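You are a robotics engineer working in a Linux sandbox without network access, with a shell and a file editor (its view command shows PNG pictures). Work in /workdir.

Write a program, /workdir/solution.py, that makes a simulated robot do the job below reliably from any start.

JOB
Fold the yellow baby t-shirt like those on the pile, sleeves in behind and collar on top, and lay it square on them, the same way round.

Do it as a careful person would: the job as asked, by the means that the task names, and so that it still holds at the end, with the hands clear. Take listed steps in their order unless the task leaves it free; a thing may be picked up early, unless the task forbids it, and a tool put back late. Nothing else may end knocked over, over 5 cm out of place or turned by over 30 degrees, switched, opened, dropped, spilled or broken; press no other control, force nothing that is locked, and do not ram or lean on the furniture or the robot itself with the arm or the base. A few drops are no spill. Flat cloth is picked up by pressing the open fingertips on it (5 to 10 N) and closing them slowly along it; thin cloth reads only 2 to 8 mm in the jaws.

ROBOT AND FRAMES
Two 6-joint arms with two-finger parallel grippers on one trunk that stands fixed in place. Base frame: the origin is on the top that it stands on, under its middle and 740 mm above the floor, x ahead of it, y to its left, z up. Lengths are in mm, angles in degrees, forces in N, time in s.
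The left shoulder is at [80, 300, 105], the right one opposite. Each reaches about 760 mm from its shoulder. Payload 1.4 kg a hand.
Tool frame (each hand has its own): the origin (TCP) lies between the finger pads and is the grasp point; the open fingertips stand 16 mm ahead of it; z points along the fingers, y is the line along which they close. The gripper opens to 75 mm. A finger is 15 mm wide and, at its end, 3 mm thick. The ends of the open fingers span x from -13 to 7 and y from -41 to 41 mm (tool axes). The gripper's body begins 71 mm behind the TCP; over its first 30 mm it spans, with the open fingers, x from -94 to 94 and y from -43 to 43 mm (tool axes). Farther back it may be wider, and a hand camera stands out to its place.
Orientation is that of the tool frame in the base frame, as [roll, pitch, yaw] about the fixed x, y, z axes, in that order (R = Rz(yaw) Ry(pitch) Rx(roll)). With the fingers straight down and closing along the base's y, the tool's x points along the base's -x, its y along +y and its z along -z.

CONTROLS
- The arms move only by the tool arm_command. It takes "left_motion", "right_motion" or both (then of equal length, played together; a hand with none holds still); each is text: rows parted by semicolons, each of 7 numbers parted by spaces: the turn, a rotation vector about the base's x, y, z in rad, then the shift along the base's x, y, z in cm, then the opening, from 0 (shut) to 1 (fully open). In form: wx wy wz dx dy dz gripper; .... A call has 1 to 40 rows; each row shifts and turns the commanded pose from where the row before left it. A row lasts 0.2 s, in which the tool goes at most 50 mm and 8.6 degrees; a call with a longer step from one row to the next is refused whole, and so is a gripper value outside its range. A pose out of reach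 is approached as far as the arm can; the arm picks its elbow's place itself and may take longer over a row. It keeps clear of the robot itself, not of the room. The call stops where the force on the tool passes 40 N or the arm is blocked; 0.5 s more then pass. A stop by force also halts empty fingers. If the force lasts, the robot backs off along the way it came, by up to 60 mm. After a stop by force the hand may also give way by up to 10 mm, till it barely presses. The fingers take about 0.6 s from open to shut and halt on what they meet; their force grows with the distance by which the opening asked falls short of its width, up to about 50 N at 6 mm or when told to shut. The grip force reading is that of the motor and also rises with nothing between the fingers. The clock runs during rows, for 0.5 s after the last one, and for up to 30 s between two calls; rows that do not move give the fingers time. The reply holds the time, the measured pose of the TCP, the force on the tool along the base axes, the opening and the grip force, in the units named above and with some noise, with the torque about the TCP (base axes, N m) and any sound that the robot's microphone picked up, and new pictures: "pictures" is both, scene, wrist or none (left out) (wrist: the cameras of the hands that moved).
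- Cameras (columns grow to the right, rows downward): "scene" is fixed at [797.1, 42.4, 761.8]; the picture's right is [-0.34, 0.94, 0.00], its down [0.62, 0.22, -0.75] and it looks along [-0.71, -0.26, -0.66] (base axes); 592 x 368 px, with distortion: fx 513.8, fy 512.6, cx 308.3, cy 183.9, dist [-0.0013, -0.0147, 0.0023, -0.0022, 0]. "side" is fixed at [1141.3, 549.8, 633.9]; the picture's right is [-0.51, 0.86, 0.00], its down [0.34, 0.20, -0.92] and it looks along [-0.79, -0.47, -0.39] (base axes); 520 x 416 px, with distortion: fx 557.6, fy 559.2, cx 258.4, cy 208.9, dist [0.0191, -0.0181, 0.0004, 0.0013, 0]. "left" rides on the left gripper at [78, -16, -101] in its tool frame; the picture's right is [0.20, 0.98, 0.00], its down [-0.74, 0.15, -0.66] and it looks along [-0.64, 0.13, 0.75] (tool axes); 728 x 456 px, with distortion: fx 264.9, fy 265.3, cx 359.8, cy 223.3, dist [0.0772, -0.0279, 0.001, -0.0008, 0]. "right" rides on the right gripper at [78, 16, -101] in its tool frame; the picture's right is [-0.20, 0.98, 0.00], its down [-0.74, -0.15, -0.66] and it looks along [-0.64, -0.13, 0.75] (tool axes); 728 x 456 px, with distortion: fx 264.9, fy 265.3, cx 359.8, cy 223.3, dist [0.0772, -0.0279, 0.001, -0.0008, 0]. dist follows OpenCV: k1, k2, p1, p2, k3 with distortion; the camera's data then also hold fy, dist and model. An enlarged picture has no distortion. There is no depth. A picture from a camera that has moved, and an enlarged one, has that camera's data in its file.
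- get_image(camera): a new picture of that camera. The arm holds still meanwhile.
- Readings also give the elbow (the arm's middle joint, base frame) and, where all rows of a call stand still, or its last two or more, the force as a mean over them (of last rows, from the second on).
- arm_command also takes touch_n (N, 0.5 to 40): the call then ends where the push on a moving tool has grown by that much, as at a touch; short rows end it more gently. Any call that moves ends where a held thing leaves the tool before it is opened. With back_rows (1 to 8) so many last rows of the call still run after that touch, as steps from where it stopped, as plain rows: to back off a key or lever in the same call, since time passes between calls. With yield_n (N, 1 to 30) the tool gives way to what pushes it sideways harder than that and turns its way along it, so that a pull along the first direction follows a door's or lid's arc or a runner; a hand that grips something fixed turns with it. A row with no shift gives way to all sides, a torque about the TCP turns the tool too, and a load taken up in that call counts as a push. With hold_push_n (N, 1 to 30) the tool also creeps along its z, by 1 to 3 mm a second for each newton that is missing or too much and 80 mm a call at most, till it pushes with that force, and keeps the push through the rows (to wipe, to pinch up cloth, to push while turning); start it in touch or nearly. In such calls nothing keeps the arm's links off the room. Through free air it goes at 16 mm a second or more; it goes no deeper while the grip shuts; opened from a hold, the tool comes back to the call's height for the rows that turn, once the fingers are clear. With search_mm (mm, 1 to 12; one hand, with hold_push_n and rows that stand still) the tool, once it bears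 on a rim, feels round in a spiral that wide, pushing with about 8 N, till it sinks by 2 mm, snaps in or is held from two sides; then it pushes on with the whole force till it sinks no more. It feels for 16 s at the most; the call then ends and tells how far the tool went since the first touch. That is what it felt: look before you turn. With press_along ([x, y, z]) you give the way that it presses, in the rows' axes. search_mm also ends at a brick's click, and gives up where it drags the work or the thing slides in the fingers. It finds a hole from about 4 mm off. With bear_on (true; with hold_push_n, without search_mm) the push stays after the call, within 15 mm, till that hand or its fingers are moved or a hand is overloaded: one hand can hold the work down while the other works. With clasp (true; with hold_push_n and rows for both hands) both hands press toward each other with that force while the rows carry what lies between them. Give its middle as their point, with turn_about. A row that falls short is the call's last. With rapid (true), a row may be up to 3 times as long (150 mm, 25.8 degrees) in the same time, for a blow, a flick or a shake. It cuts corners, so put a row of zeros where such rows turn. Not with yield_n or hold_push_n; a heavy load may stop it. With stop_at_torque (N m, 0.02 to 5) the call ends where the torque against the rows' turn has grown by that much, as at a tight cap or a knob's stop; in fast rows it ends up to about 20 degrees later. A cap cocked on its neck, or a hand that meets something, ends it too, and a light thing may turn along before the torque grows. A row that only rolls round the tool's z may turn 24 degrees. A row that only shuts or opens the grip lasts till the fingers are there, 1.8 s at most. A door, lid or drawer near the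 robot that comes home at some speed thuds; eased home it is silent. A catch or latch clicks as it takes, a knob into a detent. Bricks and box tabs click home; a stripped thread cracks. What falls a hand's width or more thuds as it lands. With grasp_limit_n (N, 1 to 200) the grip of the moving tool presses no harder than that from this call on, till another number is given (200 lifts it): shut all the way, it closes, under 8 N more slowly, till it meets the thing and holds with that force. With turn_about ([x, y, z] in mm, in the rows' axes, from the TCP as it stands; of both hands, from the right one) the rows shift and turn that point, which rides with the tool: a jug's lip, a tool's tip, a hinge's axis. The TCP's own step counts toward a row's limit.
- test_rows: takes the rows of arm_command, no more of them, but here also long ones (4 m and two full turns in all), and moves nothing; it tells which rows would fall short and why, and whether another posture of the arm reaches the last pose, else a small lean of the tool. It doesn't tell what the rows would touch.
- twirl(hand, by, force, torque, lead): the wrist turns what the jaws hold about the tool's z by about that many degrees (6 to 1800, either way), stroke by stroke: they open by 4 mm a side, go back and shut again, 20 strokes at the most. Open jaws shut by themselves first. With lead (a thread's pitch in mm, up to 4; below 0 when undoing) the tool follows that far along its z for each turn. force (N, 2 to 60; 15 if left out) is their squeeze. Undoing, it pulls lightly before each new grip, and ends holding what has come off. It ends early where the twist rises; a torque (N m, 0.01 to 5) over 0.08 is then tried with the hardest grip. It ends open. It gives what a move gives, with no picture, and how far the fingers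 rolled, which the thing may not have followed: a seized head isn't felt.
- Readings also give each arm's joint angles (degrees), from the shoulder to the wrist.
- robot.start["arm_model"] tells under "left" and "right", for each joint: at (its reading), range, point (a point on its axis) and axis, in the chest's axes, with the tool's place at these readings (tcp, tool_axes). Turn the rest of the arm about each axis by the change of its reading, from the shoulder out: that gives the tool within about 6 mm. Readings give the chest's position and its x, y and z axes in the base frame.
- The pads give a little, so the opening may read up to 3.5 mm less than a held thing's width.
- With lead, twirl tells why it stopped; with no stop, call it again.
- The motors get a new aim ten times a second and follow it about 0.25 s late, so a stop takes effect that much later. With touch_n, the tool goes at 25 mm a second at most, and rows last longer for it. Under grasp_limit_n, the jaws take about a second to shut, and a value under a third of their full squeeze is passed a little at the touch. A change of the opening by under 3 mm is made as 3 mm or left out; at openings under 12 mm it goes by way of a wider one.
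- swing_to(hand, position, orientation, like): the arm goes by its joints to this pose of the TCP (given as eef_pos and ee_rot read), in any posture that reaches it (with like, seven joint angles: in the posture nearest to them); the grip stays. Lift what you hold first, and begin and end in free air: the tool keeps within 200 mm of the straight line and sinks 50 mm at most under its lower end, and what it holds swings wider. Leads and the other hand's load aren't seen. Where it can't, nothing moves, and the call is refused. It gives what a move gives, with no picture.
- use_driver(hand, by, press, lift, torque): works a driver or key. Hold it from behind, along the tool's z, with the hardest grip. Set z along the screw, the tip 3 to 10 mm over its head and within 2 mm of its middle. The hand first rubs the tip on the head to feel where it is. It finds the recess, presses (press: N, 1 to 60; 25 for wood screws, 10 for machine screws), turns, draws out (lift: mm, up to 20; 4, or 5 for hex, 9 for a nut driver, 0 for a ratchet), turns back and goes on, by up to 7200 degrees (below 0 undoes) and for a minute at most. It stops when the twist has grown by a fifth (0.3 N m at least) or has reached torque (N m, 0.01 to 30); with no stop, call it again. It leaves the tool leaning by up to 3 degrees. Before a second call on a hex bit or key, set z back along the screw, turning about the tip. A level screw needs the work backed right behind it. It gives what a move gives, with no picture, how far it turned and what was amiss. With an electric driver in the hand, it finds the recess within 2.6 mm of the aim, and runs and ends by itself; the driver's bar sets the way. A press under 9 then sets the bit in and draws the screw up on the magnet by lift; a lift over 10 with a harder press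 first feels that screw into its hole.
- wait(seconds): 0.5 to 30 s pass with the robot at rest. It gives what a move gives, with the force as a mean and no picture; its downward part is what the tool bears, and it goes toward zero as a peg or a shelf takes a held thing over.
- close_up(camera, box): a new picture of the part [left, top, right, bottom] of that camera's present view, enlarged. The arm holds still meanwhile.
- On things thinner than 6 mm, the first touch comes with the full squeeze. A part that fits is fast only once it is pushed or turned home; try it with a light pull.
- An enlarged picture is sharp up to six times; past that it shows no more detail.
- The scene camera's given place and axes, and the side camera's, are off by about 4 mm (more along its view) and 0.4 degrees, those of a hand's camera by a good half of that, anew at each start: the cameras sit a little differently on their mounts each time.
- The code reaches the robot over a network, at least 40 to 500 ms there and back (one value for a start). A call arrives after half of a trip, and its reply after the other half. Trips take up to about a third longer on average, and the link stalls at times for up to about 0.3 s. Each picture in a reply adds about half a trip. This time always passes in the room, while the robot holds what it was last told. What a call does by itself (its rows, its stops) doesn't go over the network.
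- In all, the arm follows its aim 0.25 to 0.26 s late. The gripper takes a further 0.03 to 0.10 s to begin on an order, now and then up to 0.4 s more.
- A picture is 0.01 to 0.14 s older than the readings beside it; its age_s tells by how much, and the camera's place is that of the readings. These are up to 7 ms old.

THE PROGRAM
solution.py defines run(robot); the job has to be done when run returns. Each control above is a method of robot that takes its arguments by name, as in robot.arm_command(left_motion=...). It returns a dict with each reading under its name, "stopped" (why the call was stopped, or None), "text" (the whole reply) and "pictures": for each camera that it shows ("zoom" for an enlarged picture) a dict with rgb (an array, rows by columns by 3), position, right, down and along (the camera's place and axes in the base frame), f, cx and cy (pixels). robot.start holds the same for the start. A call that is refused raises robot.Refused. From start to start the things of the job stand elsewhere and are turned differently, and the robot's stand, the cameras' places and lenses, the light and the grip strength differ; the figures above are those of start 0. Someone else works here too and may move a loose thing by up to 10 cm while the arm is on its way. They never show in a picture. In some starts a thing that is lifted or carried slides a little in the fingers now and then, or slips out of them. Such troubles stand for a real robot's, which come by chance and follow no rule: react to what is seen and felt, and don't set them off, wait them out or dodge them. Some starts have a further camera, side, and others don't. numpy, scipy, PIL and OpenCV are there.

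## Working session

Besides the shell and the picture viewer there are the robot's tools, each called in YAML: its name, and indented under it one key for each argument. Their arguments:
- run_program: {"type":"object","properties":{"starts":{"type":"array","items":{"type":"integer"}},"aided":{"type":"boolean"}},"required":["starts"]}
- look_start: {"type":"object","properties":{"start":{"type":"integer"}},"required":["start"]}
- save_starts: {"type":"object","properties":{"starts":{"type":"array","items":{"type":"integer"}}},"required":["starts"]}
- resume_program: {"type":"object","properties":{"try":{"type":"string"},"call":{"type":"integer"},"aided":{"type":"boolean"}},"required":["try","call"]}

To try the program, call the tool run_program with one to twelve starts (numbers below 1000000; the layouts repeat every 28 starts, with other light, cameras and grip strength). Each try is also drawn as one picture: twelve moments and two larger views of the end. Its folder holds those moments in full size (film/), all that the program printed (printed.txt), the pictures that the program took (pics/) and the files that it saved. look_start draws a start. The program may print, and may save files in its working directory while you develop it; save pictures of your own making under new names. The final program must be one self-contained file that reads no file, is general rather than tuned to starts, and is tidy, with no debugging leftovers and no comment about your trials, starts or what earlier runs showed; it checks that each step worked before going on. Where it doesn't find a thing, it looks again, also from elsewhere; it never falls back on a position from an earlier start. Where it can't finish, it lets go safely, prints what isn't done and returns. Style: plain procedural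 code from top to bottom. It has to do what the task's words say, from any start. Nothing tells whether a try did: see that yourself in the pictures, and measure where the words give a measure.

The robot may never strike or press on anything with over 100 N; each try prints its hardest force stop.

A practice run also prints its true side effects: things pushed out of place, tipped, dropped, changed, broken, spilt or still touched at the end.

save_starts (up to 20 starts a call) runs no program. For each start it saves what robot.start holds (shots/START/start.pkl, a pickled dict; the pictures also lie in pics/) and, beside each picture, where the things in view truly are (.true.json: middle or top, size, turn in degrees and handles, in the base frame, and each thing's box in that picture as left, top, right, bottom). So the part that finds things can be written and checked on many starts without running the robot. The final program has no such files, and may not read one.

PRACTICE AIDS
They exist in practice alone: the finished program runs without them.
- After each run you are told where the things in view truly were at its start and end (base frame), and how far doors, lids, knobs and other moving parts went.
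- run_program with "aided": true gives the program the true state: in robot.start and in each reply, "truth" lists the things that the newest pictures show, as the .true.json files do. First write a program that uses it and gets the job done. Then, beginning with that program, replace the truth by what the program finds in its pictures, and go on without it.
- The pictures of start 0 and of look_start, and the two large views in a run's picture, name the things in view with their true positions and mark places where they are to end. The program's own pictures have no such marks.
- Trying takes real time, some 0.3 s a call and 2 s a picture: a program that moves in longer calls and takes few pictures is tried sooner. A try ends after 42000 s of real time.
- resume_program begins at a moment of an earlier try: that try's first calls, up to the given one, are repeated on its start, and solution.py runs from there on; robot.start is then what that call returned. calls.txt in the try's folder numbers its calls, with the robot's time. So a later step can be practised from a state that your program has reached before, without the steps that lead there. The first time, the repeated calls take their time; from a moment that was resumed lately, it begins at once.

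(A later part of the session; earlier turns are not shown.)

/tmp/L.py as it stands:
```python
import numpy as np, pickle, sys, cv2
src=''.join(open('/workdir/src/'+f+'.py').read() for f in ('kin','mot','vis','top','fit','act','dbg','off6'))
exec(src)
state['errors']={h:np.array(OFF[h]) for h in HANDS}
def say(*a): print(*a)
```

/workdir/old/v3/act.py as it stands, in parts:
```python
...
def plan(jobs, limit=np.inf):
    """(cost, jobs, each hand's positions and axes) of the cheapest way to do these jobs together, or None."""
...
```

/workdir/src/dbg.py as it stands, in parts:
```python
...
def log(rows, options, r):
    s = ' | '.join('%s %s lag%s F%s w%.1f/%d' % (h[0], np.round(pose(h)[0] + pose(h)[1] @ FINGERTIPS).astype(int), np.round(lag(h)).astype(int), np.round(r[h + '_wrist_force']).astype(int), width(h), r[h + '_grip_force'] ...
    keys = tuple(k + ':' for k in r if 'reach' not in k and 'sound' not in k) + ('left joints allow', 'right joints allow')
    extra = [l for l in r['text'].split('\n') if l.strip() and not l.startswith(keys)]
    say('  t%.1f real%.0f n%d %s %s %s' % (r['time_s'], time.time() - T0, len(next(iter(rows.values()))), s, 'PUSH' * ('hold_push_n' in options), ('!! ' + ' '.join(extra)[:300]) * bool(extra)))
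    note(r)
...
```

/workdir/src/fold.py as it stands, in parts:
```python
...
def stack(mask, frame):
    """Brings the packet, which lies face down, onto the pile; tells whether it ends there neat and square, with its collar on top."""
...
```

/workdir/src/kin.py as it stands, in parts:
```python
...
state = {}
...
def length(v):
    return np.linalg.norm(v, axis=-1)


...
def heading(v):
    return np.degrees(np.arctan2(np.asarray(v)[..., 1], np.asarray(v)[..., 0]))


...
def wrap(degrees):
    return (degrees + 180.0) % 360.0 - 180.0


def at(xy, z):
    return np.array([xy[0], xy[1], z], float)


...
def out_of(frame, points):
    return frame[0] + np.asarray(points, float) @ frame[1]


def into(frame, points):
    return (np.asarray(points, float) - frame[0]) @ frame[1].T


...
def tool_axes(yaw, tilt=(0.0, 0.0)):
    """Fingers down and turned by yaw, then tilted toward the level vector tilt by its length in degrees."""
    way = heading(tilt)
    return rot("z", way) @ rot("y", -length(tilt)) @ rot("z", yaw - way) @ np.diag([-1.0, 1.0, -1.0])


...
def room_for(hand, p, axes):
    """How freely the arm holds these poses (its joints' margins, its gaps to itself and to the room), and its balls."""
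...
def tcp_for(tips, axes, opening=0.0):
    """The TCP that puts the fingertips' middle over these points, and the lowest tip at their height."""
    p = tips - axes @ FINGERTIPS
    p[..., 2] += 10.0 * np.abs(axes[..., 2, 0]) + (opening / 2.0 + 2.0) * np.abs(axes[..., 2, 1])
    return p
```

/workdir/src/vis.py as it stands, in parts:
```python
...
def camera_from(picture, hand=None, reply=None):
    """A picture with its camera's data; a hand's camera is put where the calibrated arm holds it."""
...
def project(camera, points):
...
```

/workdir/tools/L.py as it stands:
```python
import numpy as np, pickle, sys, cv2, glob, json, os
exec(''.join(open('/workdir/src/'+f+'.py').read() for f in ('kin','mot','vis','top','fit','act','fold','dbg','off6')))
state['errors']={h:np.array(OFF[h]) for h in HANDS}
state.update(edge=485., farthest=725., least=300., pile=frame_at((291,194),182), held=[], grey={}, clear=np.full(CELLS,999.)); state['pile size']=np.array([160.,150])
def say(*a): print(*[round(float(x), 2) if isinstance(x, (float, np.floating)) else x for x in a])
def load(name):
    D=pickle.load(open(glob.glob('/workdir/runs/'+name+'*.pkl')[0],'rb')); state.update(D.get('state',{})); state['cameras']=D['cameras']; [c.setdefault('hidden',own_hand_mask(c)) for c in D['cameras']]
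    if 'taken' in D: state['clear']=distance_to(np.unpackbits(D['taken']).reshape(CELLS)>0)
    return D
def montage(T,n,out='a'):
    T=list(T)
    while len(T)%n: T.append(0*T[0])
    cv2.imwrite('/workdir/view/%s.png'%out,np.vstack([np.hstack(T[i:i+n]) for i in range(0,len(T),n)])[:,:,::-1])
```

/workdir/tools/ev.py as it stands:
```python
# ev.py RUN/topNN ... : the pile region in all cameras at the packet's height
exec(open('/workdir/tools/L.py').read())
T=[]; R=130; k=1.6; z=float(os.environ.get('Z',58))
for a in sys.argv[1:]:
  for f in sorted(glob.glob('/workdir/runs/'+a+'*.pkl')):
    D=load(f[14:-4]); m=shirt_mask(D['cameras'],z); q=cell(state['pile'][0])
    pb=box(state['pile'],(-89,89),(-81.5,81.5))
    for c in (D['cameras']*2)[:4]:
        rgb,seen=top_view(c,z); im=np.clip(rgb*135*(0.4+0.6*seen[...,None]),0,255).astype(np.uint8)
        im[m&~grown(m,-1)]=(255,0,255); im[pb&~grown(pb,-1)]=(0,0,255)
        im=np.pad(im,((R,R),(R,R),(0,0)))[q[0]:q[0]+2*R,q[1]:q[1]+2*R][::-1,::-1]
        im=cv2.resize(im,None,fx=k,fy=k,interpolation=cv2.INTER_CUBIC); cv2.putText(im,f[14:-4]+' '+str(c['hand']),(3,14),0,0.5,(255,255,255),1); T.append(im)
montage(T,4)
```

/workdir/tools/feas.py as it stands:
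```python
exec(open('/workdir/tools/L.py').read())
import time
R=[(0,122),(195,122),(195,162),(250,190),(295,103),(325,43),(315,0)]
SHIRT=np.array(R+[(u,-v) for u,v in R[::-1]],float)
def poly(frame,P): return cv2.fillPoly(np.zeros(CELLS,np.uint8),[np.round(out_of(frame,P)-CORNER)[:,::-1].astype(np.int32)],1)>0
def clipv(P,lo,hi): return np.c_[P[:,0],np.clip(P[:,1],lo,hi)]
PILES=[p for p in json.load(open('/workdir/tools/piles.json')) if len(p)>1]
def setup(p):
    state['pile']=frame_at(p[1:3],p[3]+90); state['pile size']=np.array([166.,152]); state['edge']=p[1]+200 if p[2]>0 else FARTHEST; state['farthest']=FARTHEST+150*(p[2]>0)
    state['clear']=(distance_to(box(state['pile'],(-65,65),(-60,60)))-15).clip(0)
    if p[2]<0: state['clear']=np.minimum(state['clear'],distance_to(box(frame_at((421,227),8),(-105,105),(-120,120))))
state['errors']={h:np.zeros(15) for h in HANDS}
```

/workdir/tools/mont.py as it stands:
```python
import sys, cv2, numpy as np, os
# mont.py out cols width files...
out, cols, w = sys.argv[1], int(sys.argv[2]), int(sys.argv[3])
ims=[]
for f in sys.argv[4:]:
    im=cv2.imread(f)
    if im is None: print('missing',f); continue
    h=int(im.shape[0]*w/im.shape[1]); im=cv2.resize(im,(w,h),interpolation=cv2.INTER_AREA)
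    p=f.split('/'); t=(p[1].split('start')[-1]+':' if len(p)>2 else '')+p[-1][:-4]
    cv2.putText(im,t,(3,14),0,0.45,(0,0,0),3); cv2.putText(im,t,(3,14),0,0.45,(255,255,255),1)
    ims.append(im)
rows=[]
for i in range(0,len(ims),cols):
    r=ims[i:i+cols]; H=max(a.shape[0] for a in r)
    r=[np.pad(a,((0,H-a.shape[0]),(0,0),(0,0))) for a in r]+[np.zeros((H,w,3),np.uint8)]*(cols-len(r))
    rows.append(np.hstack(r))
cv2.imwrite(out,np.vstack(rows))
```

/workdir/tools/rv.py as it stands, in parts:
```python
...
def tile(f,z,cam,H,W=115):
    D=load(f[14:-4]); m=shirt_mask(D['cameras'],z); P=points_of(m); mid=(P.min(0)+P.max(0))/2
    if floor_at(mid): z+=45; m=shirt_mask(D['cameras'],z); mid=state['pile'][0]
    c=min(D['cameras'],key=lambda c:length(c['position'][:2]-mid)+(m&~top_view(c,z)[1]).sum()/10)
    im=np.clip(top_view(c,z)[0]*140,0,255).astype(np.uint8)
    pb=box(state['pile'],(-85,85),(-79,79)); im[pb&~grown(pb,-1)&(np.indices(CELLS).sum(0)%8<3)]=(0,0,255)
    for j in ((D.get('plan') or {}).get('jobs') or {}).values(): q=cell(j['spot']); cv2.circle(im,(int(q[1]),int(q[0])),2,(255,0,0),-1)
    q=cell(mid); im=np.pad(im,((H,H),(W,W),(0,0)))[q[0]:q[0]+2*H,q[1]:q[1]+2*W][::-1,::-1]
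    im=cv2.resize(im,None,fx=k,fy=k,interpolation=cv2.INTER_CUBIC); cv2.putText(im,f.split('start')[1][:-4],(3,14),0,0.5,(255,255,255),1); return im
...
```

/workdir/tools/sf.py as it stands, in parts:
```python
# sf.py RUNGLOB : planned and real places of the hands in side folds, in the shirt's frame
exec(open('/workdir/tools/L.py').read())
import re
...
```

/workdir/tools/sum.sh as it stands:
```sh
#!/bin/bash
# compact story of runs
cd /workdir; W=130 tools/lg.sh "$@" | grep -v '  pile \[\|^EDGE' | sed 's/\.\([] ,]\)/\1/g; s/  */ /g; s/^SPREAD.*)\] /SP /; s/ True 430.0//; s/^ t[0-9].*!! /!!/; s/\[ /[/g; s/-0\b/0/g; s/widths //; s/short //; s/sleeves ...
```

```bash
cd /workdir; cat > tools/hov.py <<'E'
exec(open('/workdir/tools/L.py').read())
T=[]
for d in sorted(glob.glob('/workdir/runs/'+sys.argv[1])):
    for f in sorted(glob.glob(d+'/top*stack.pkl')):
        D=load(f[14:-4]); J=list(D['plan']['jobs'].values()); S=np.mean([j['stops'] for j in J],0)
        print(f[14:],'pile',state['pile'][0],round(heading(state['pile'][1][0])),'cost',round(D['plan']['cost']),[(int(into(state['pile'],S[m,:2])[0]),int(S[m,2])) for m in J[0]['marks'][3:]])
    for f in sorted(glob.glob(d+'/pics/*_scene.png')):
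        n=int(os.path.basename(f)[:-10])
        if not os.path.exists(d+'/pics/%03d_left.png'%(n+1)) or not os.path.exists(d+'/pics/%03d_right.png'%(n+2)) or n<30: continue
        j=json.load(open(f[:-3]+'json')); im=cv2.imread(f)[:,:,::-1]; j['rgb']=im; c=camera_from(j)
        u,v=project(c,at(state['pile'][0],110)); r=150*c['lens'][0,0]/length(at(state['pile'][0],110)-c['position'])
        M=np.array([[190/r,0,190-u*190/r],[0,190/r,190-v*190/r]]); t=cv2.warpAffine(im,M,(380,380),flags=cv2.INTER_CUBIC); cv2.putText(t,d[-2:],(3,14),0,0.5,(255,255,255),1); T.append(t)
montage(T,5)
E
python3 tools/hov.py '061*'; for s in 29 33 37 42 54; do echo $s; grep -A12 'KEPT.*stack' runs/061_start$s/log.txt | grep '^  t' | sed 's/ real[0-9]*//; s/F\[[^]]*\] //g; s/  */ /g' | sed -n 3,8p; done; cat src/e28.py
```

```text
061_start29/top11_stack.pkl pile [280. 183.] -173 cost 99 [(65, 216), (102, 165), (110, 130), (53, 128), (-10, 102), (-50, 64)]
061_start33/top10_stack.pkl pile [240. 197.] -178 cost 145 [(35, 219), (72, 165), (80, 130), (32, 128), (-21, 102), (-55, 64)]
061_start37/top11_stack.pkl pile [293. 194.] -180 cost 125 [(64, 228), (101, 165), (110, 130), (51, 128), (-14, 102), (-56, 64)]
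061_start39/top11_stack.pkl pile [248. 265.] -171 cost 142 [(19, 212), (56, 165), (64, 130), (23, 128), (-23, 102), (-53, 64)]
061_start39/top20_stack.pkl pile [246. 265.] -173 cost 161 [(20, 209), (57, 165), (65, 130), (24, 128), (-22, 102), (-51, 64)]
061_start42/top11_stack.pkl pile [ 182. -506.] 7 cost 62 [(109, 177), (74, 125), (67, 90), (119, 88), (179, 62), (217, 24)]
061_start46/top09_stack.pkl pile [281. 148.] 176 cost 103 [(65, 214), (102, 165), (110, 130), (54, 128), (-9, 102), (-49, 64)]
061_start46/top19_stack.pkl pile [281. 148.] 176 cost 105 [(64, 215), (101, 165), (109, 130), (53, 128), (-10, 102), (-50, 64)]
061_start47/top18_stack.pkl pile [ 135. -539.] 4 cost 44 [(135, 177), (100, 125), (93, 90), (146, 88), (207, 62), (245, 24)]
061_start50/top18_stack.pkl pile [283. 181.] -174 cost 95 [(65, 221), (102, 165), (110, 130), (53, 128), (-12, 102), (-52, 64)]
061_start54/top10_stack.pkl pile [334. 162.] -179 cost 73 [(64, 213), (102, 165), (110, 130), (54, 128), (-9, 102), (-48, 64)]
29
 t370.9 n2 r [ 324 -101 8] lag[ 2 2 -1] w55.5/0 | l [332 34 8] lag[ 2 -2 -1] w56.4/0 
 t373.8 n10 r [354 -92 2] lag[-4 -6 -5] w7.6/17 | l [360 22 0] lag[-3 4 -5] w7.5/23 PUSH 
 t377.8 n15 r [224 117 222] lag[-2 -5 -1] w7.3/16 | l [210 235 220] lag[-2 3 0] w7.0/20 
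 t382.9 n10 r [338 124 70] lag[0 3 0] w7.2/16 | l [326 251 65] lag[-4 1 3] w6.7/19 
 t385.0 n5 r [373 129 121] lag[-1 2 6] w35.9/0 | l [359 256 120] lag[-2 0 3] w35.6/0 
 t389.6 n18 l [317 300 362] lag[0 0 5] w0.0/38 | r [ 227 -533 403] lag[-3 -2 0] w0.0/39 
33
 t280.5 n2 r [ 267 -110 9] lag[ 4 3 -1] w56.4/0 | l [273 8 9] lag[ 3 -1 -2] w56.0/0 
 t283.1 n10 r [294 -98 2] lag[ 1 -6 -5] w7.6/23 | l [299 1 2] lag[ 1 4 -5] w7.2/23 PUSH 
 t286.2 n12 r [206 143 230] lag[ 1 -3 -5] w7.2/21 | l [208 249 227] lag[-4 3 -2] w6.8/20 
 t289.2 n10 r [299 145 72] lag[-1 -3 -1] w7.2/20 | l [293 252 68] lag[2 3 0] w6.8/20 
 t290.8 n5 r [332 141 124] lag[1 2 4] w35.6/0 | l [332 252 120] lag[-3 3 2] w36.0/0 
 t295.1 n19 l [298 300 373] lag[-2 0 0] w0.0/41 | r [ 225 -534 404] lag[-2 -3 -1] w0.0/42 
37
 t307.7 n2 r [ 315 -100 9] lag[ 2 0 -1] w55.8/0 | l [320 20 8] lag[ 2 0 -1] w55.7/0 
 t310.4 n10 r [344 -92 -1] lag[-3 -8 -5] w7.6/21 | l [348 9 3] lag[-3 6 -5] w7.3/28 PUSH 
 t313.9 n14 r [228 141 235] lag[ 0 -3 -1] w7.3/20 | l [231 248 232] lag[-3 1 0] w7.0/26 
 t317.1 n10 r [351 134 70] lag[-1 4 2] w7.1/18 | l [350 248 66] lag[-2 2 2] w6.7/25 
 t318.7 n5 r [385 136 120] lag[-1 2 8] w35.8/0 | l [387 248 120] lag[-3 2 3] w35.7/0 
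 t323.1 n19 l [301 304 371] lag[-3 -1 1] w0.0/41 | r [ 213 -538 407] lag[-4 -1 1] w0.0/41 
42
 t305.3 n2 r [312 -89 10] lag[ 3 1 -2] w56.0/0 | l [317 22 8] lag[ 2 -3 -2] w56.2/0 
 t307.9 n10 r [344 -77 2] lag[ -5 -10 -5] w7.4/36 | l [347 11 8] lag[-3 4 -5] w7.2/17 PUSH 
 t312.3 n19 r [ 339 -114 27] lag[-3 0 3] w6.8/33 | l [363 -11 30] lag[ 0 -2 1] w6.8/14 
 t313.9 n5 r [ 372 -124 83] lag[-2 1 6] w35.8/0 | l [399 -19 84] lag[-2 -2 6] w36.2/0 
 t318.5 n20 l [290 299 372] lag[-3 1 1] w0.0/38 | r [ 208 -541 406] lag[-6 -2 3] w0.0/41 
 t322.9 n18 l [333 15 432] lag[ 1 -3 5] w0.0/37 | r [ 330 -169 391] lag[2 2 4] w0.0/41 
54
 t286.5 n2 r [321 -99 10] lag[ 2 1 -2] w56.0/0 | l [326 23 7] lag[ 1 -2 0] w56.3/0 
 t289.2 n10 r [353 -89 4] lag[-6 -8 -5] w6.7/14 | l [353 11 -1] lag[-3 4 -5] w7.2/20 PUSH 
 t292.4 n12 r [276 110 218] lag[-6 -6 1] w6.4/11 | l [271 216 211] lag[-3 1 6] w7.0/19 
 t295.9 n10 r [388 102 68] lag[-4 3 4] w6.1/11 | l [384 217 66] lag[-2 2 2] w7.0/19 
 t297.7 n5 r [422 104 122] lag[-4 3 9] w35.7/0 | l [420 219 118] lag[-3 1 6] w36.2/0 
 t301.9 n18 l [325 298 360] lag[1 3 5] w0.0/35 | r [ 240 -535 399] lag[-3 -1 1] w0.0/38 
PAT_OFF = (0.0, 2.0, 1.0, 50.0), (0.0, 6.0, 1.0, 50.0), (0.0, 20.0, 1.0, 50.0), (0.0, 50.0, 1.0, 50.0)

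def pats(mask, frame):
    for i, u in enumerate((45.0, 145.0, 245.0)):
        spots = out_of(frame, [(u, v) for v in extent(mask, frame, 1, u) + [8.0, -8.0]])
        plan = first_plan([action(spots, [frame[1][0]] * 2, [[stop(s, 20.0)] for s in spots], PAT_OFF, 50.0, slack=10.0, thick=30.0)])
        routes = plan["routes"]; shift = at(25.0 * frame[1][0], 0.0)
        if not i: swing({hand: joints_for(hand, places[0], axes[0])[0] for hand, (places, axes) in routes.items()}, 50.0)
        go = lambda *z: {hand: [(places[2] + shift + k * UP, axes[2], 50.0) for k in z] for hand, (places, axes) in routes.items()}
        move(go(50.0, 0.0)); move(go(0.0, 1.0, 0.0, 1.0), hold_push_n=6.0, press_along=[0, 0, -1]); move(go(50.0))

def turnings(mask, packet, long, goal, over):
    turn = wrap(heading(goal[1][0]) - heading(packet[1][0]) + 180.0 * over)
    corners = extent(mask, packet, 1, 35.0) + [24.0, -24.0]
    spots = out_of(packet, [(extent(mask, packet, 0, v)[0] + 32.0, v) for v in corners])
    floor, end, high = floor_at(goal[0]), 8.0 - long / 2, long + 5.0
    for hover in HOVERS:
        way = [(out_of(packet, (u, corners.mean())), floor_at(spots[0]) + z, 0.0, 0.0) for u, z in ((35.0, 100.0), (70.0, high + 10.0))]
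        way += [(out_of(goal, (a, 0.0)), floor + z, turn, tilt) for a, z, tilt in (
            (hover - 40.0, high, 0.0), (hover, 135.0, 10.0), (hover, 92.0, 15.0), (0.65 * hover + 0.35 * end, 90.0, 25.0),
            (0.25 * hover + 0.75 * end, 62.0, 30.0), (end, 24.0, 40.0))]
        ways = [[stop(xy + v * toward(heading(packet[1][1]) + turned), z, turned, tilt * goal[1][0]) for xy, z, turned, tilt in way]
                for v in corners - corners.mean()]
        say("hover", hover)
        yield action(spots, [packet[1][0]] * 2, ways, SLIP_OFF, opening=56.0, slack=8.0, thick=30.0)

HOVERS = (110.0, 100.0, 90.0, 75.0)
PACKET[0] = 176.0

def flip(way):
    cameras, mask = find_things(18.0); packet, size, fill = packet_in(mask, way); say("PACKET", packet[0], heading(packet[1][0]), size, fill)
    zoom(at(points_of(mask).mean(0), 20), 220)
    plan = first_plan(turnings(mask, packet, size[0], state["pile"], True))
    for h, (p, ax) in plan['routes'].items(): say(h, np.degrees(np.arcsin(ax[:, :2, 2] @ state['pile'][1].T)).T)
    if grab(plan, mask):
        
        finish(plan)
    cameras, mask = find_things(58.0); keep(None, mask); zoom(at(state["pile"][0], 50), 200)
    say("RESULT", np.percentile(into(state["pile"], points_of(mask)), [0.2, 99.8], axis=0).T.ravel())
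```

View /workdir/view/a.png

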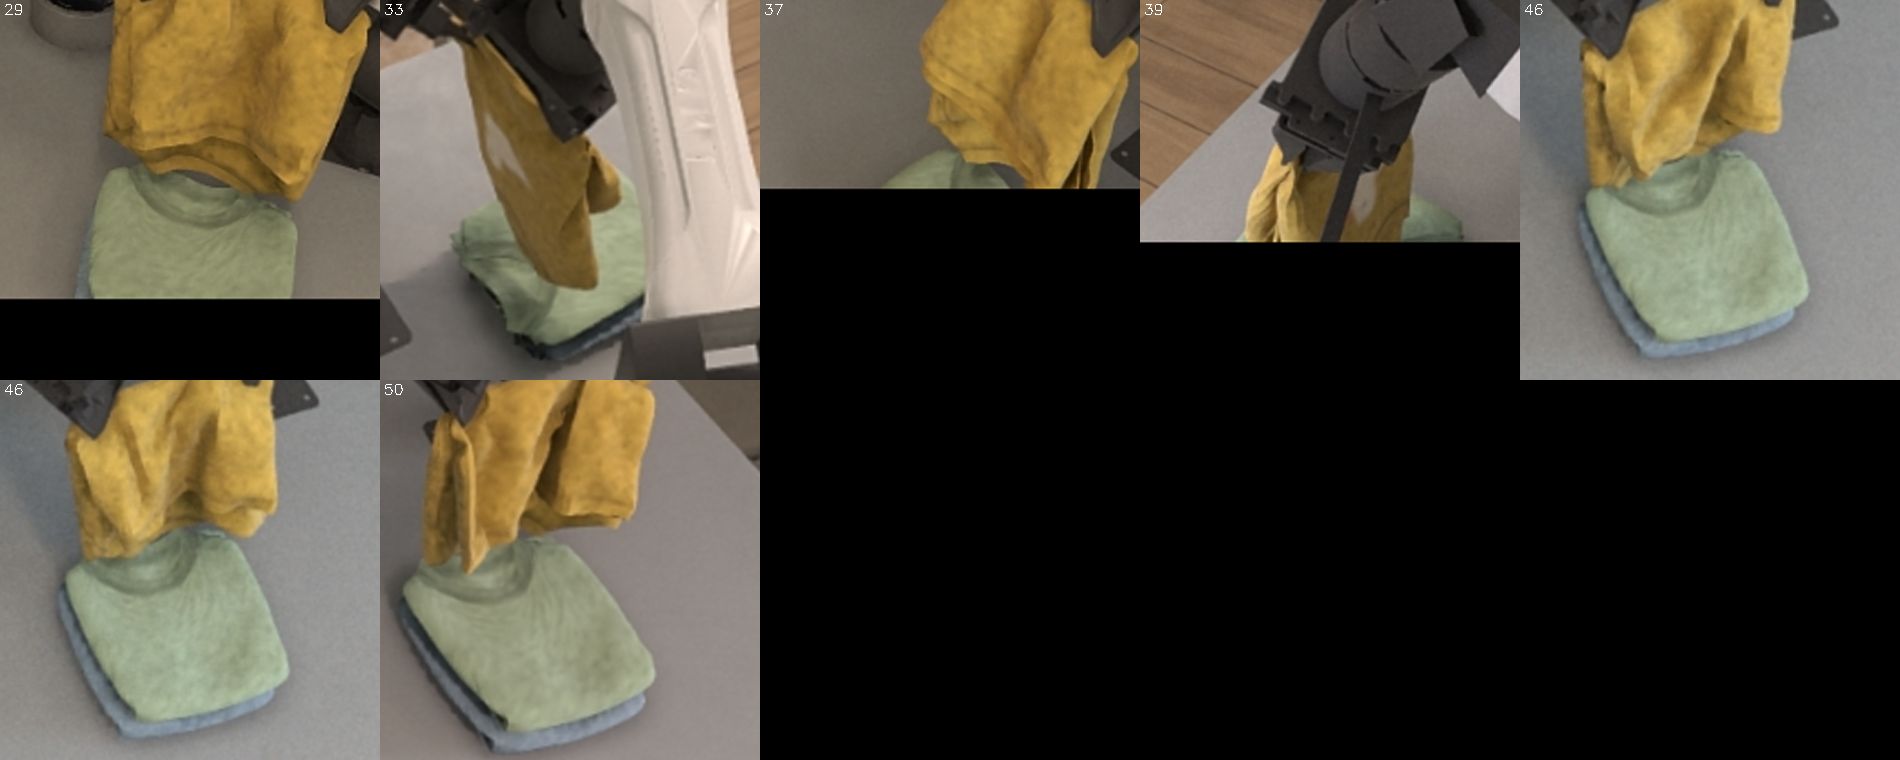

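```bash
cd /workdir; cat > /tmp/t.py <<'E'
exec(open('/workdir/tools/L.py').read())
import re
for f in sorted(glob.glob('/workdir/runs/061*/top*stack.pkl'))+['/workdir/runs/057_start1/top03_flip.pkl','/workdir/runs/058_start1/top01_flip.pkl']:
    D=load(f[14:-4]); plan=D['plan']; g=state['pile']
    if g[0][1]<0: continue
    n=int(f.split('top')[1][:2]); m=re.search(r'KEPT top%02d_end .*?(\[\[\[.*)'%(n+1),open(os.path.dirname(f)+'/log.txt').read())
    print(f[14:-10],g[0],end=' ')
    if m: t=json.loads(m.group(1)); print('hem',into(g,np.array(t[0])[:2,:2]).ravel(),'neck',into(g,t[1][:2]),'top',t[2])
    for h,(p,ax) in plan['routes'].items():
        M=plan['jobs'][h]['marks'][3:]
        nrm=ax[M,:,1]*np.sign(ax[M,:2,1]@g[1][0])[:,None]
        print('   ',h,'cloth tilt',np.degrees(np.arcsin(nrm[:,2])),'twist',wrap(heading(nrm)-heading(g[1][0])),'lean',np.degrees(np.arcsin(ax[M,:2,2]@g[1][1])))
E
python3 /tmp/t.py
```

```text
061_start29/top11 [280. 183.] hem [ 43.  57.  19. -76.] neck [57.  5.] top 81
    right cloth tilt [-4.  4.  9. 12. 11.  9.] twist [ 6. 11. 14. 17. 18. 19.] lean [-30. -26. -27. -28. -34. -38.]
    left cloth tilt [-26. -20. -11.  -3.   7.  16.] twist [ -2.  -6.  -9. -10. -13. -14.] lean [25. 26. 22. 18. 16. 15.]
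061_start33/top10 [240. 197.] hem [ 34.  69.  36. -55.] neck [37. -5.] top 89
    right cloth tilt [-6.  1. 12. 12. 12. 13.] twist [17. 23. 28. 25. 25. 28.] lean [-34. -28. -25. -29. -32. -33.]
    left cloth tilt [-29. -24. -13.  -7.   2.   9.] twist [ 14.  15.  18.   6.  -5. -13.] lean [20. 21. 16. 15. 18. 20.]
061_start37/top11 [293. 194.] hem [ 15.  68.  37. -51.] neck [ 63. -15.] top 77
    right cloth tilt [-7. -1.  3.  7.  7.  5.] twist [12. 17. 20. 24. 27. 28.] lean [-36. -34. -34. -35. -38. -44.]
    left cloth tilt [-31. -22. -14.  -6.   2.   7.] twist [  4.   3.   0.  -5. -11. -17.] lean [19. 18. 16. 15. 16. 16.]
061_start39/top11 [248. 265.] hem [ 34.  16.  38. -56.] neck [28. -4.] top 90
    right cloth tilt [-11.  -6.  -3.   0.   2.   1.] twist [10. 16. 20. 24. 25. 27.] lean [-47. -46. -47. -45. -48. -51.]
    left cloth tilt [-28. -23. -11.  -5.   7.  16.] twist [17. 26. 34. 17.  2. -9.] lean [13. 12.  7.  7.  8.  8.]
061_start39/top20 [246. 265.]     right cloth tilt [-14.  -7.  -4.  -1.  -1.   0.] twist [13. 23. 27. 29. 28. 29.] lean [-44. -39. -42. -41. -45. -48.]
    left cloth tilt [-30. -25. -12.  -5.   7.  16.] twist [15. 26. 39. 22.  4. -9.] lean [10. 10.  4.  5.  7.  8.]
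061_start46/top09 [281. 148.] hem [ 33.  69.  39. -50.] neck [57.  9.] top 79
    right cloth tilt [-4. -0.  5. 13. 17. 20.] twist [16. 18. 18. 20. 22. 23.] lean [-27. -27. -28. -27. -28. -32.]
    left cloth tilt [-21. -15.  -8.  -2.   5.  10.] twist [ 11.   9.   4.  -1.  -6. -11.] lean [21. 22. 20. 18. 17. 14.]
061_start46/top19 [281. 148.] hem [ 41.  53.  16. -64.] neck [ 58. -17.] top 80
    right cloth tilt [-3.  1.  5. 10. 13. 16.] twist [21. 21. 22. 25. 26. 27.] lean [-29. -28. -29. -28. -29. -31.]
    left cloth tilt [-23. -16.  -9.  -3.   3.   8.] twist [  8.   3.  -2.  -6. -11. -16.] lean [19. 22. 22. 20. 20. 20.]
061_start50/top18 [283. 181.] hem [ 35.  78.  35. -54.] neck [49.  1.] top 84
    right cloth tilt [-5.  3. 12. 11.  9. 10.] twist [15. 19. 17. 17. 16. 15.] lean [-34. -28. -26. -28. -32. -37.]
    left cloth tilt [-24. -17.  -9.   0.  12.  19.] twist [ 3. -3. -7. -4. -1. -2.] lean [24. 24. 21. 18. 16. 15.]
061_start54/top10 [334. 162.] hem [ 54.  76.  45. -69.] neck [ 66. -12.] top 81
    right cloth tilt [-2.  2.  7. 12. 14. 14.] twist [11. 14. 16. 19. 21. 22.] lean [-32. -32. -32. -34. -38. -44.]
    left cloth tilt [-17.  -9.  -0.   2.   7.  10.] twist [ -5.  -8. -12. -13. -16. -19.] lean [21. 21. 20. 21. 21. 21.]
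057_start1/top0 [279. 182.] hem [ 41.  34.  27. -68.] neck [69.  9.] top 84
    right cloth tilt [-5.  1.  6. 10. 11.  9.] twist [11. 15. 17. 21. 23. 24.] lean [-32. -30. -30. -32. -37. -43.]
    left cloth tilt [-26. -20. -11.  -4.   5.  11.] twist [  0.  -5. -10. -12. -17. -22.] lean [27. 29. 23. 20. 20. 20.]
058_start1/top0 [279. 183.] hem [ 15.  35.   3. -73.] neck [41.  1.] top 85
    right cloth tilt [-9. -1.  4.  7.  5.  2.] twist [13. 16. 18. 22. 23. 25.] lean [-36. -32. -31. -34. -43. -49.]
    left cloth tilt [-22. -16.  -6.  -1.   5.  10.] twist [ -1.  -6. -11. -13. -18. -21.] lean [22. 23. 21. 20. 20. 20.]
```

```bash
cd /workdir; cat > /tmp/t.py <<'E'
exec(open('/workdir/tools/feas.py').read())
# left hand alone: best tip position at touch height, by brute force
A,T,Ln,W=np.meshgrid(np.arange(30,161,5.),np.arange(-40,11,4.),np.arange(0,41,5.),np.arange(-20,21,10.),indexing='ij')
for p in sorted(PILES,key=lambda p:p[1]):
    if p[2]<0: continue
    setup(p); g=state['pile']; out=''
    for v,z in ((55,198),(30,198),(55,180),(30,180)):
        best=(-99,)
        for s in (90,-90):
            ax=tool_axes(heading(g[1][0])+s+W,T[...,None]*g[1][0]+Ln[...,None]*g[1][1])
            tips=np.concatenate([out_of(g,np.stack([A,0*A-v],-1)),np.full(A.shape+(1,),z)],-1)
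            ok=room_for('left',tcp_for(tips,ax),ax)[0].min(-1)>3
            sc=np.where(ok,A+1.3*T-0.2*np.abs(W),-99); i=np.unravel_index(sc.argmax(),sc.shape)
            best=max(best,(round(sc[i]),int(A[i]),int(T[i]),int(Ln[i]),int(W[i]),s))
        out+=' | %s'%(best,)
    print(p[0],np.round(p[1:4]),out)
E
python3 /tmp/t.py
```

```text
10 [223 217  90]  | (4, 55, -36, 20, 20, 90) | (19, 65, -32, 25, 20, 90) | (13, 55, -32, 20, 0, 90) | (35, 75, -28, 25, 20, 90)
12 [224 141  90]  | (136, 150, -8, 40, 20, 90) | (168, 160, 8, 40, -10, 90) | (153, 160, -4, 40, 10, 90) | (166, 160, 8, 30, -20, 90)
4 [232 225  95]  | (6, 50, -32, 20, 10, 90) | (34, 70, -28, 30, 0, 90) | (19, 65, -32, 20, 20, 90) | (42, 80, -28, 30, 10, 90)
25 [237 199  90]  | (31, 75, -32, 25, 10, 90) | (62, 95, -24, 35, -10, 90) | (39, 85, -32, 25, 20, 90) | (69, 100, -24, 35, 0, 90)
5 [239 199  91]  | (34, 80, -32, 25, 20, 90) | (69, 100, -24, 35, 0, 90) | (44, 80, -28, 25, 0, 90) | (77, 105, -20, 35, -10, 90)
11 [244 263  98]  | (6, 60, -40, 15, 10, 90) | (19, 70, -36, 20, 20, 90) | (18, 65, -36, 15, 0, 90) | (29, 75, -32, 20, 20, 90)
27 [252 256  95]  | (14, 65, -36, 10, 20, 90) | (29, 80, -36, 20, 20, 90) | (24, 70, -32, 10, 20, 90) | (36, 80, -32, 20, 10, 90)
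2 [259 213  91]  | (41, 85, -32, 20, 10, 90) | (69, 105, -28, 30, 0, 90) | (49, 95, -32, 20, 20, 90) | (72, 110, -28, 30, 10, 90)
0 [265 149  90]  | (137, 155, -12, 40, -10, 90) | (155, 160, -4, 40, 0, 90) | (137, 155, -12, 40, -10, 90) | (156, 160, 0, 35, -20, 90)
8 [270 173  87]  | (92, 130, -28, 30, 10, 90) | (122, 150, -20, 35, 10, 90) | (95, 135, -28, 30, 20, 90) | (134, 155, -16, 35, 0, 90)
17 [270 141  95]  | (155, 160, -4, 35, 0, 90) | (166, 160, 8, 40, -20, 90) | (158, 160, 0, 35, -10, 90) | (170, 160, 8, 30, 0, 90)
1 [275 183  97]  | (109, 135, -20, 40, 0, 90) | (151, 160, -4, 40, -20, 90) | (114, 135, -16, 35, 0, 90) | (153, 160, -4, 35, -10, 90)
6 [275 166  95]  | (137, 155, -12, 40, -10, 90) | (155, 160, -4, 35, 0, 90) | (146, 160, -8, 40, -20, 90) | (160, 160, 0, 35, 0, 90)
18 [275 144  87]  | (129, 155, -20, 40, 0, 90) | (148, 160, -8, 35, -10, 90) | (139, 160, -16, 35, 0, 90) | (151, 160, -4, 35, -20, 90)
24 [276 258  96]  | (44, 100, -40, 15, 20, 90) | (53, 95, -32, 20, 0, 90) | (51, 100, -36, 15, 10, 90) | (64, 110, -32, 20, 20, 90)
22 [279 180  96]  | (114, 140, -20, 40, 0, 90) | (150, 160, -8, 35, 0, 90) | (124, 145, -16, 35, 0, 90) | (153, 160, -4, 35, -10, 90)
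15 [287 167  95]  | (140, 160, -12, 40, -20, 90) | (153, 160, -4, 35, -10, 90) | (144, 160, -12, 35, 0, 90) | (155, 160, -4, 30, 0, 90)
9 [288 192  90]  | (84, 130, -32, 25, 20, 90) | (122, 155, -24, 35, 10, 90) | (100, 140, -28, 25, 20, 90) | (134, 160, -20, 35, 0, 90)
13 [300 166  94]  | (139, 160, -16, 35, 0, 90) | (150, 160, -8, 35, 0, 90) | (142, 160, -12, 30, -10, 90) | (155, 160, -4, 30, 0, 90)
16 [300 190  89]  | (99, 145, -32, 25, 20, 90) | (129, 160, -24, 35, 0, 90) | (112, 150, -28, 25, 10, 90) | (134, 160, -20, 30, 0, 90)
20 [302 163  85]  | (124, 160, -28, 30, 0, 90) | (134, 160, -20, 30, 0, 90) | (124, 155, -24, 25, 0, 90) | (139, 160, -16, 25, 0, 90)
21 [306 208  90]  | (89, 135, -32, 20, 20, 90) | (122, 160, -28, 30, 10, 90) | (99, 145, -32, 20, 20, 90) | (122, 155, -24, 25, 10, 90)
3 [320 184  92]  | (129, 160, -24, 30, 0, 90) | (139, 160, -16, 30, 0, 90) | (129, 155, -20, 25, 0, 90) | (144, 160, -12, 30, 0, 90)
26 [328 161  92]  | (139, 160, -16, 30, 0, 90) | (150, 160, -8, 35, 0, 90) | (139, 155, -12, 25, 0, 90) | (155, 160, -4, 30, 0, 90)
```

```bash
cd /workdir
grep -h '!!' runs/061_start{28,32,39,42}/log.txt | grep -v 'changed by as much' | sed 's/ real[0-9]*//; s/F\[[^]]*\] //g; s/lag\[[^]]*\] //g; s/  */ /g; s/ hand out of reach, approached as far as the arm can//' | cut -c1-250 | sed -n '1,3p;10,20p'; grep -h calibrated runs/061_start{28,32,42}/log.txt | cut -c1-150; grep -B4 'span 198' runs/061_start28/log.txt | cut -c1-200;  grep -A2 'span 198' runs/061_start28/log.txt | cut -c1-200; grep -h EDGE runs/061*/log.txt | tr '\n' ' '; python3 tools/mont.py view/b.png 4 480 $(ls runs/061_start35/pics/*.png | tail -12 | grep -v left)
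```

```text
 t198.5 n3 l [314 -34 359] w44.5/0 | r [ 319 -234 372] w44.0/0 !! left: row 3 (row 3: joint 4 at its end (1 is at the shoulder); short by 24.0 mm and 0.0 degrees) right hand out of reach, approached as far as the arm can: row 3 (row 3: joint 4 at its
 t345.4 n2 l [224 36 29] w44.2/0 | r [401 83 31] w43.8/0 !! right: row 2 (row 2: the arm would meet the other arm; short by 4.0 mm and 1.0 degrees)
 t346.6 n3 l [226 32 29] w44.2/0 | r [401 80 59] w43.8/0 !! left: row 3 (row 3: the arm would meet the other arm; short by 29.0 mm and 0.0 degrees) right hand out of reach, approached as far as the arm can: row 3 (row 3: the arm would meet the other 
 t149.4 n12 l [314 309 360] w0.0/45 | r [ 337 -490 383] w0.0/42 !! right: row 9 (row 9: joint 4 at its end (1 is at the shoulder); short by 53.0 mm and 10.0 degrees)
 t298.2 n18 l [318 285 379] w0.0/37 | r [ 241 -549 439] w0.0/45 !! right: row 1 (row 1: joint 4 at its end (1 is at the shoulder); short by 22.0 mm and 13.0 degrees)
 t470.7 n13 l [310 300 371] w0.0/45 | r [ 270 -537 422] w0.0/46 !! right: row 11 (row 11: joint 4 at its end (1 is at the shoulder); short by 33.0 mm and 8.0 degrees)
 t506.9 n13 l [326 252 318] w0.0/40 | r [ 281 -500 339] w0.0/44 !! right: row 9 (row 9: joint 4 at its end (1 is at the shoulder); short by 31.0 mm and 6.0 degrees)
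 t172.4 n16 r [ 187 -274 23] w40.3/0 | l [188 114 21] w39.6/0 !! right: row 6 (row 6: the arm would meet the robot's body; short by 3.0 mm and 8.0 degrees)
 t83.5 n16 r [ 189 -284 42] w56.2/0 | l [181 99 24] w56.2/0 !! right: row 6 (row 6: the arm would meet the robot's body; short by 2.0 mm and 8.0 degrees)
calibrated left 12 0.33 1.8 [0.15, 0.32, 0.35, -2.55, -0.71, 1.98, -7.99, -0.76, -1.11, -0.1, -0.09, 0.02, -1.16, -0.51, -3.14]
calibrated right 13 0.5 3.36 [0.38, 0.66, 0.51, 4.21, -0.55, 2.08, 20.39, -3.96, -6.22, -0.07, 0.17, -0.0, -0.07, 0.37, -6.16]
calibrated left 12 0.25 2.49 [-0.12, 0.16, 0.04, 0.88, 1.3, 1.37, 4.34, -2.78, -5.12, 0.31, -0.19, -0.01, -1.24, 0.93, -0.61]
calibrated right 11 1.32 17.8 [0.88, -0.01, 12.39, -10.35, 0.45, 3.72, 16.29, -9.75, 33.91, -0.25, 1.42, -0.06, 7.48, 7.21, -25.95]
calibrated left 4 0.16 1.06 [0.04, -0.43, -0.16, -3.49, 0.69, 0.05, -15.97, -1.05, -0.62, -0.05, -0.07, 0.04, -0.55, -2.01, -1.16]
calibrated right 9 0.66 1.67 [-0.55, 1.54, 0.48, -5.66, 0.88, 4.84, -21.2, -4.73, 3.57, -0.36, -0.33, 0.05, 1.33, -1.09, -4.14]
  t189.6 real1060 n2 l [403  27   3] lag[ 4  0 -2] F[0 0 1] w43.5/0 | r [211  22   7] lag[-1  3 -3] F[-1 -1  1] w44.2/0  
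  t192.0 real1089 n9 l [415  12  -6] lag[ 1 -4 -5] F[-4  4 12] w3.5/6 | r [213  11  -1] lag[-2 -7 -5] F[0 3 8] w3.2/9 PUSH 
  t195.7 real1130 n16 l [310 -39 333] lag[3 5 6] F[ 0  0 -2] w2.5/49 | r [ 314 -239  338] lag[0 2 0] F[-1  2 -2] w2.8/6  
  t196.9 real1141 n2 l [312 -36 336] lag[0 0 0] F[0 0 0] w2.5/50 | r [ 313 -234  339] lag[0 0 0] F[0 0 3] w2.8/6  
  span 198
  span 198
  t198.5 real1158 n3 l [314 -34 359] lag[0 0 0] F[-2  3 -3] w44.5/0 | r [ 319 -234  372] lag[0 0 0] F[1 0 1] w44.0/0  !! left hand out of reach, approached as far as the arm can: row 3 (row 3: joint 4
  t202.5 real1177 n17 l [291 304 363] lag[ 4 -3  9] F[ 1 -1  2] w0.0/33 | r [ 240 -542  394] lag[3 0 6] F[1 0 2] w0.0/34  
EDGE [np.float64(461.0), np.float64(463.0)] EDGE [np.float64(496.0), np.float64(510.0)] EDGE [np.float64(493.0), np.float64(464.0)] EDGE [np.float64(441.0), np.float64(443.0)] EDGE [575.0, 575.0] EDGE [np.float64(483.0), np.float64(487.0)] EDGE [np.float64(481.0), np.float64(496.0)] EDGE [575.0, 575.0] EDGE [np.float64(463.0), np.float64(458.0)] EDGE [575.0, 575.0] EDGE [np.float64(497.0), np.float64(512.0)] EDGE [np.float64(529.0), np.float64(532.0)] 
```

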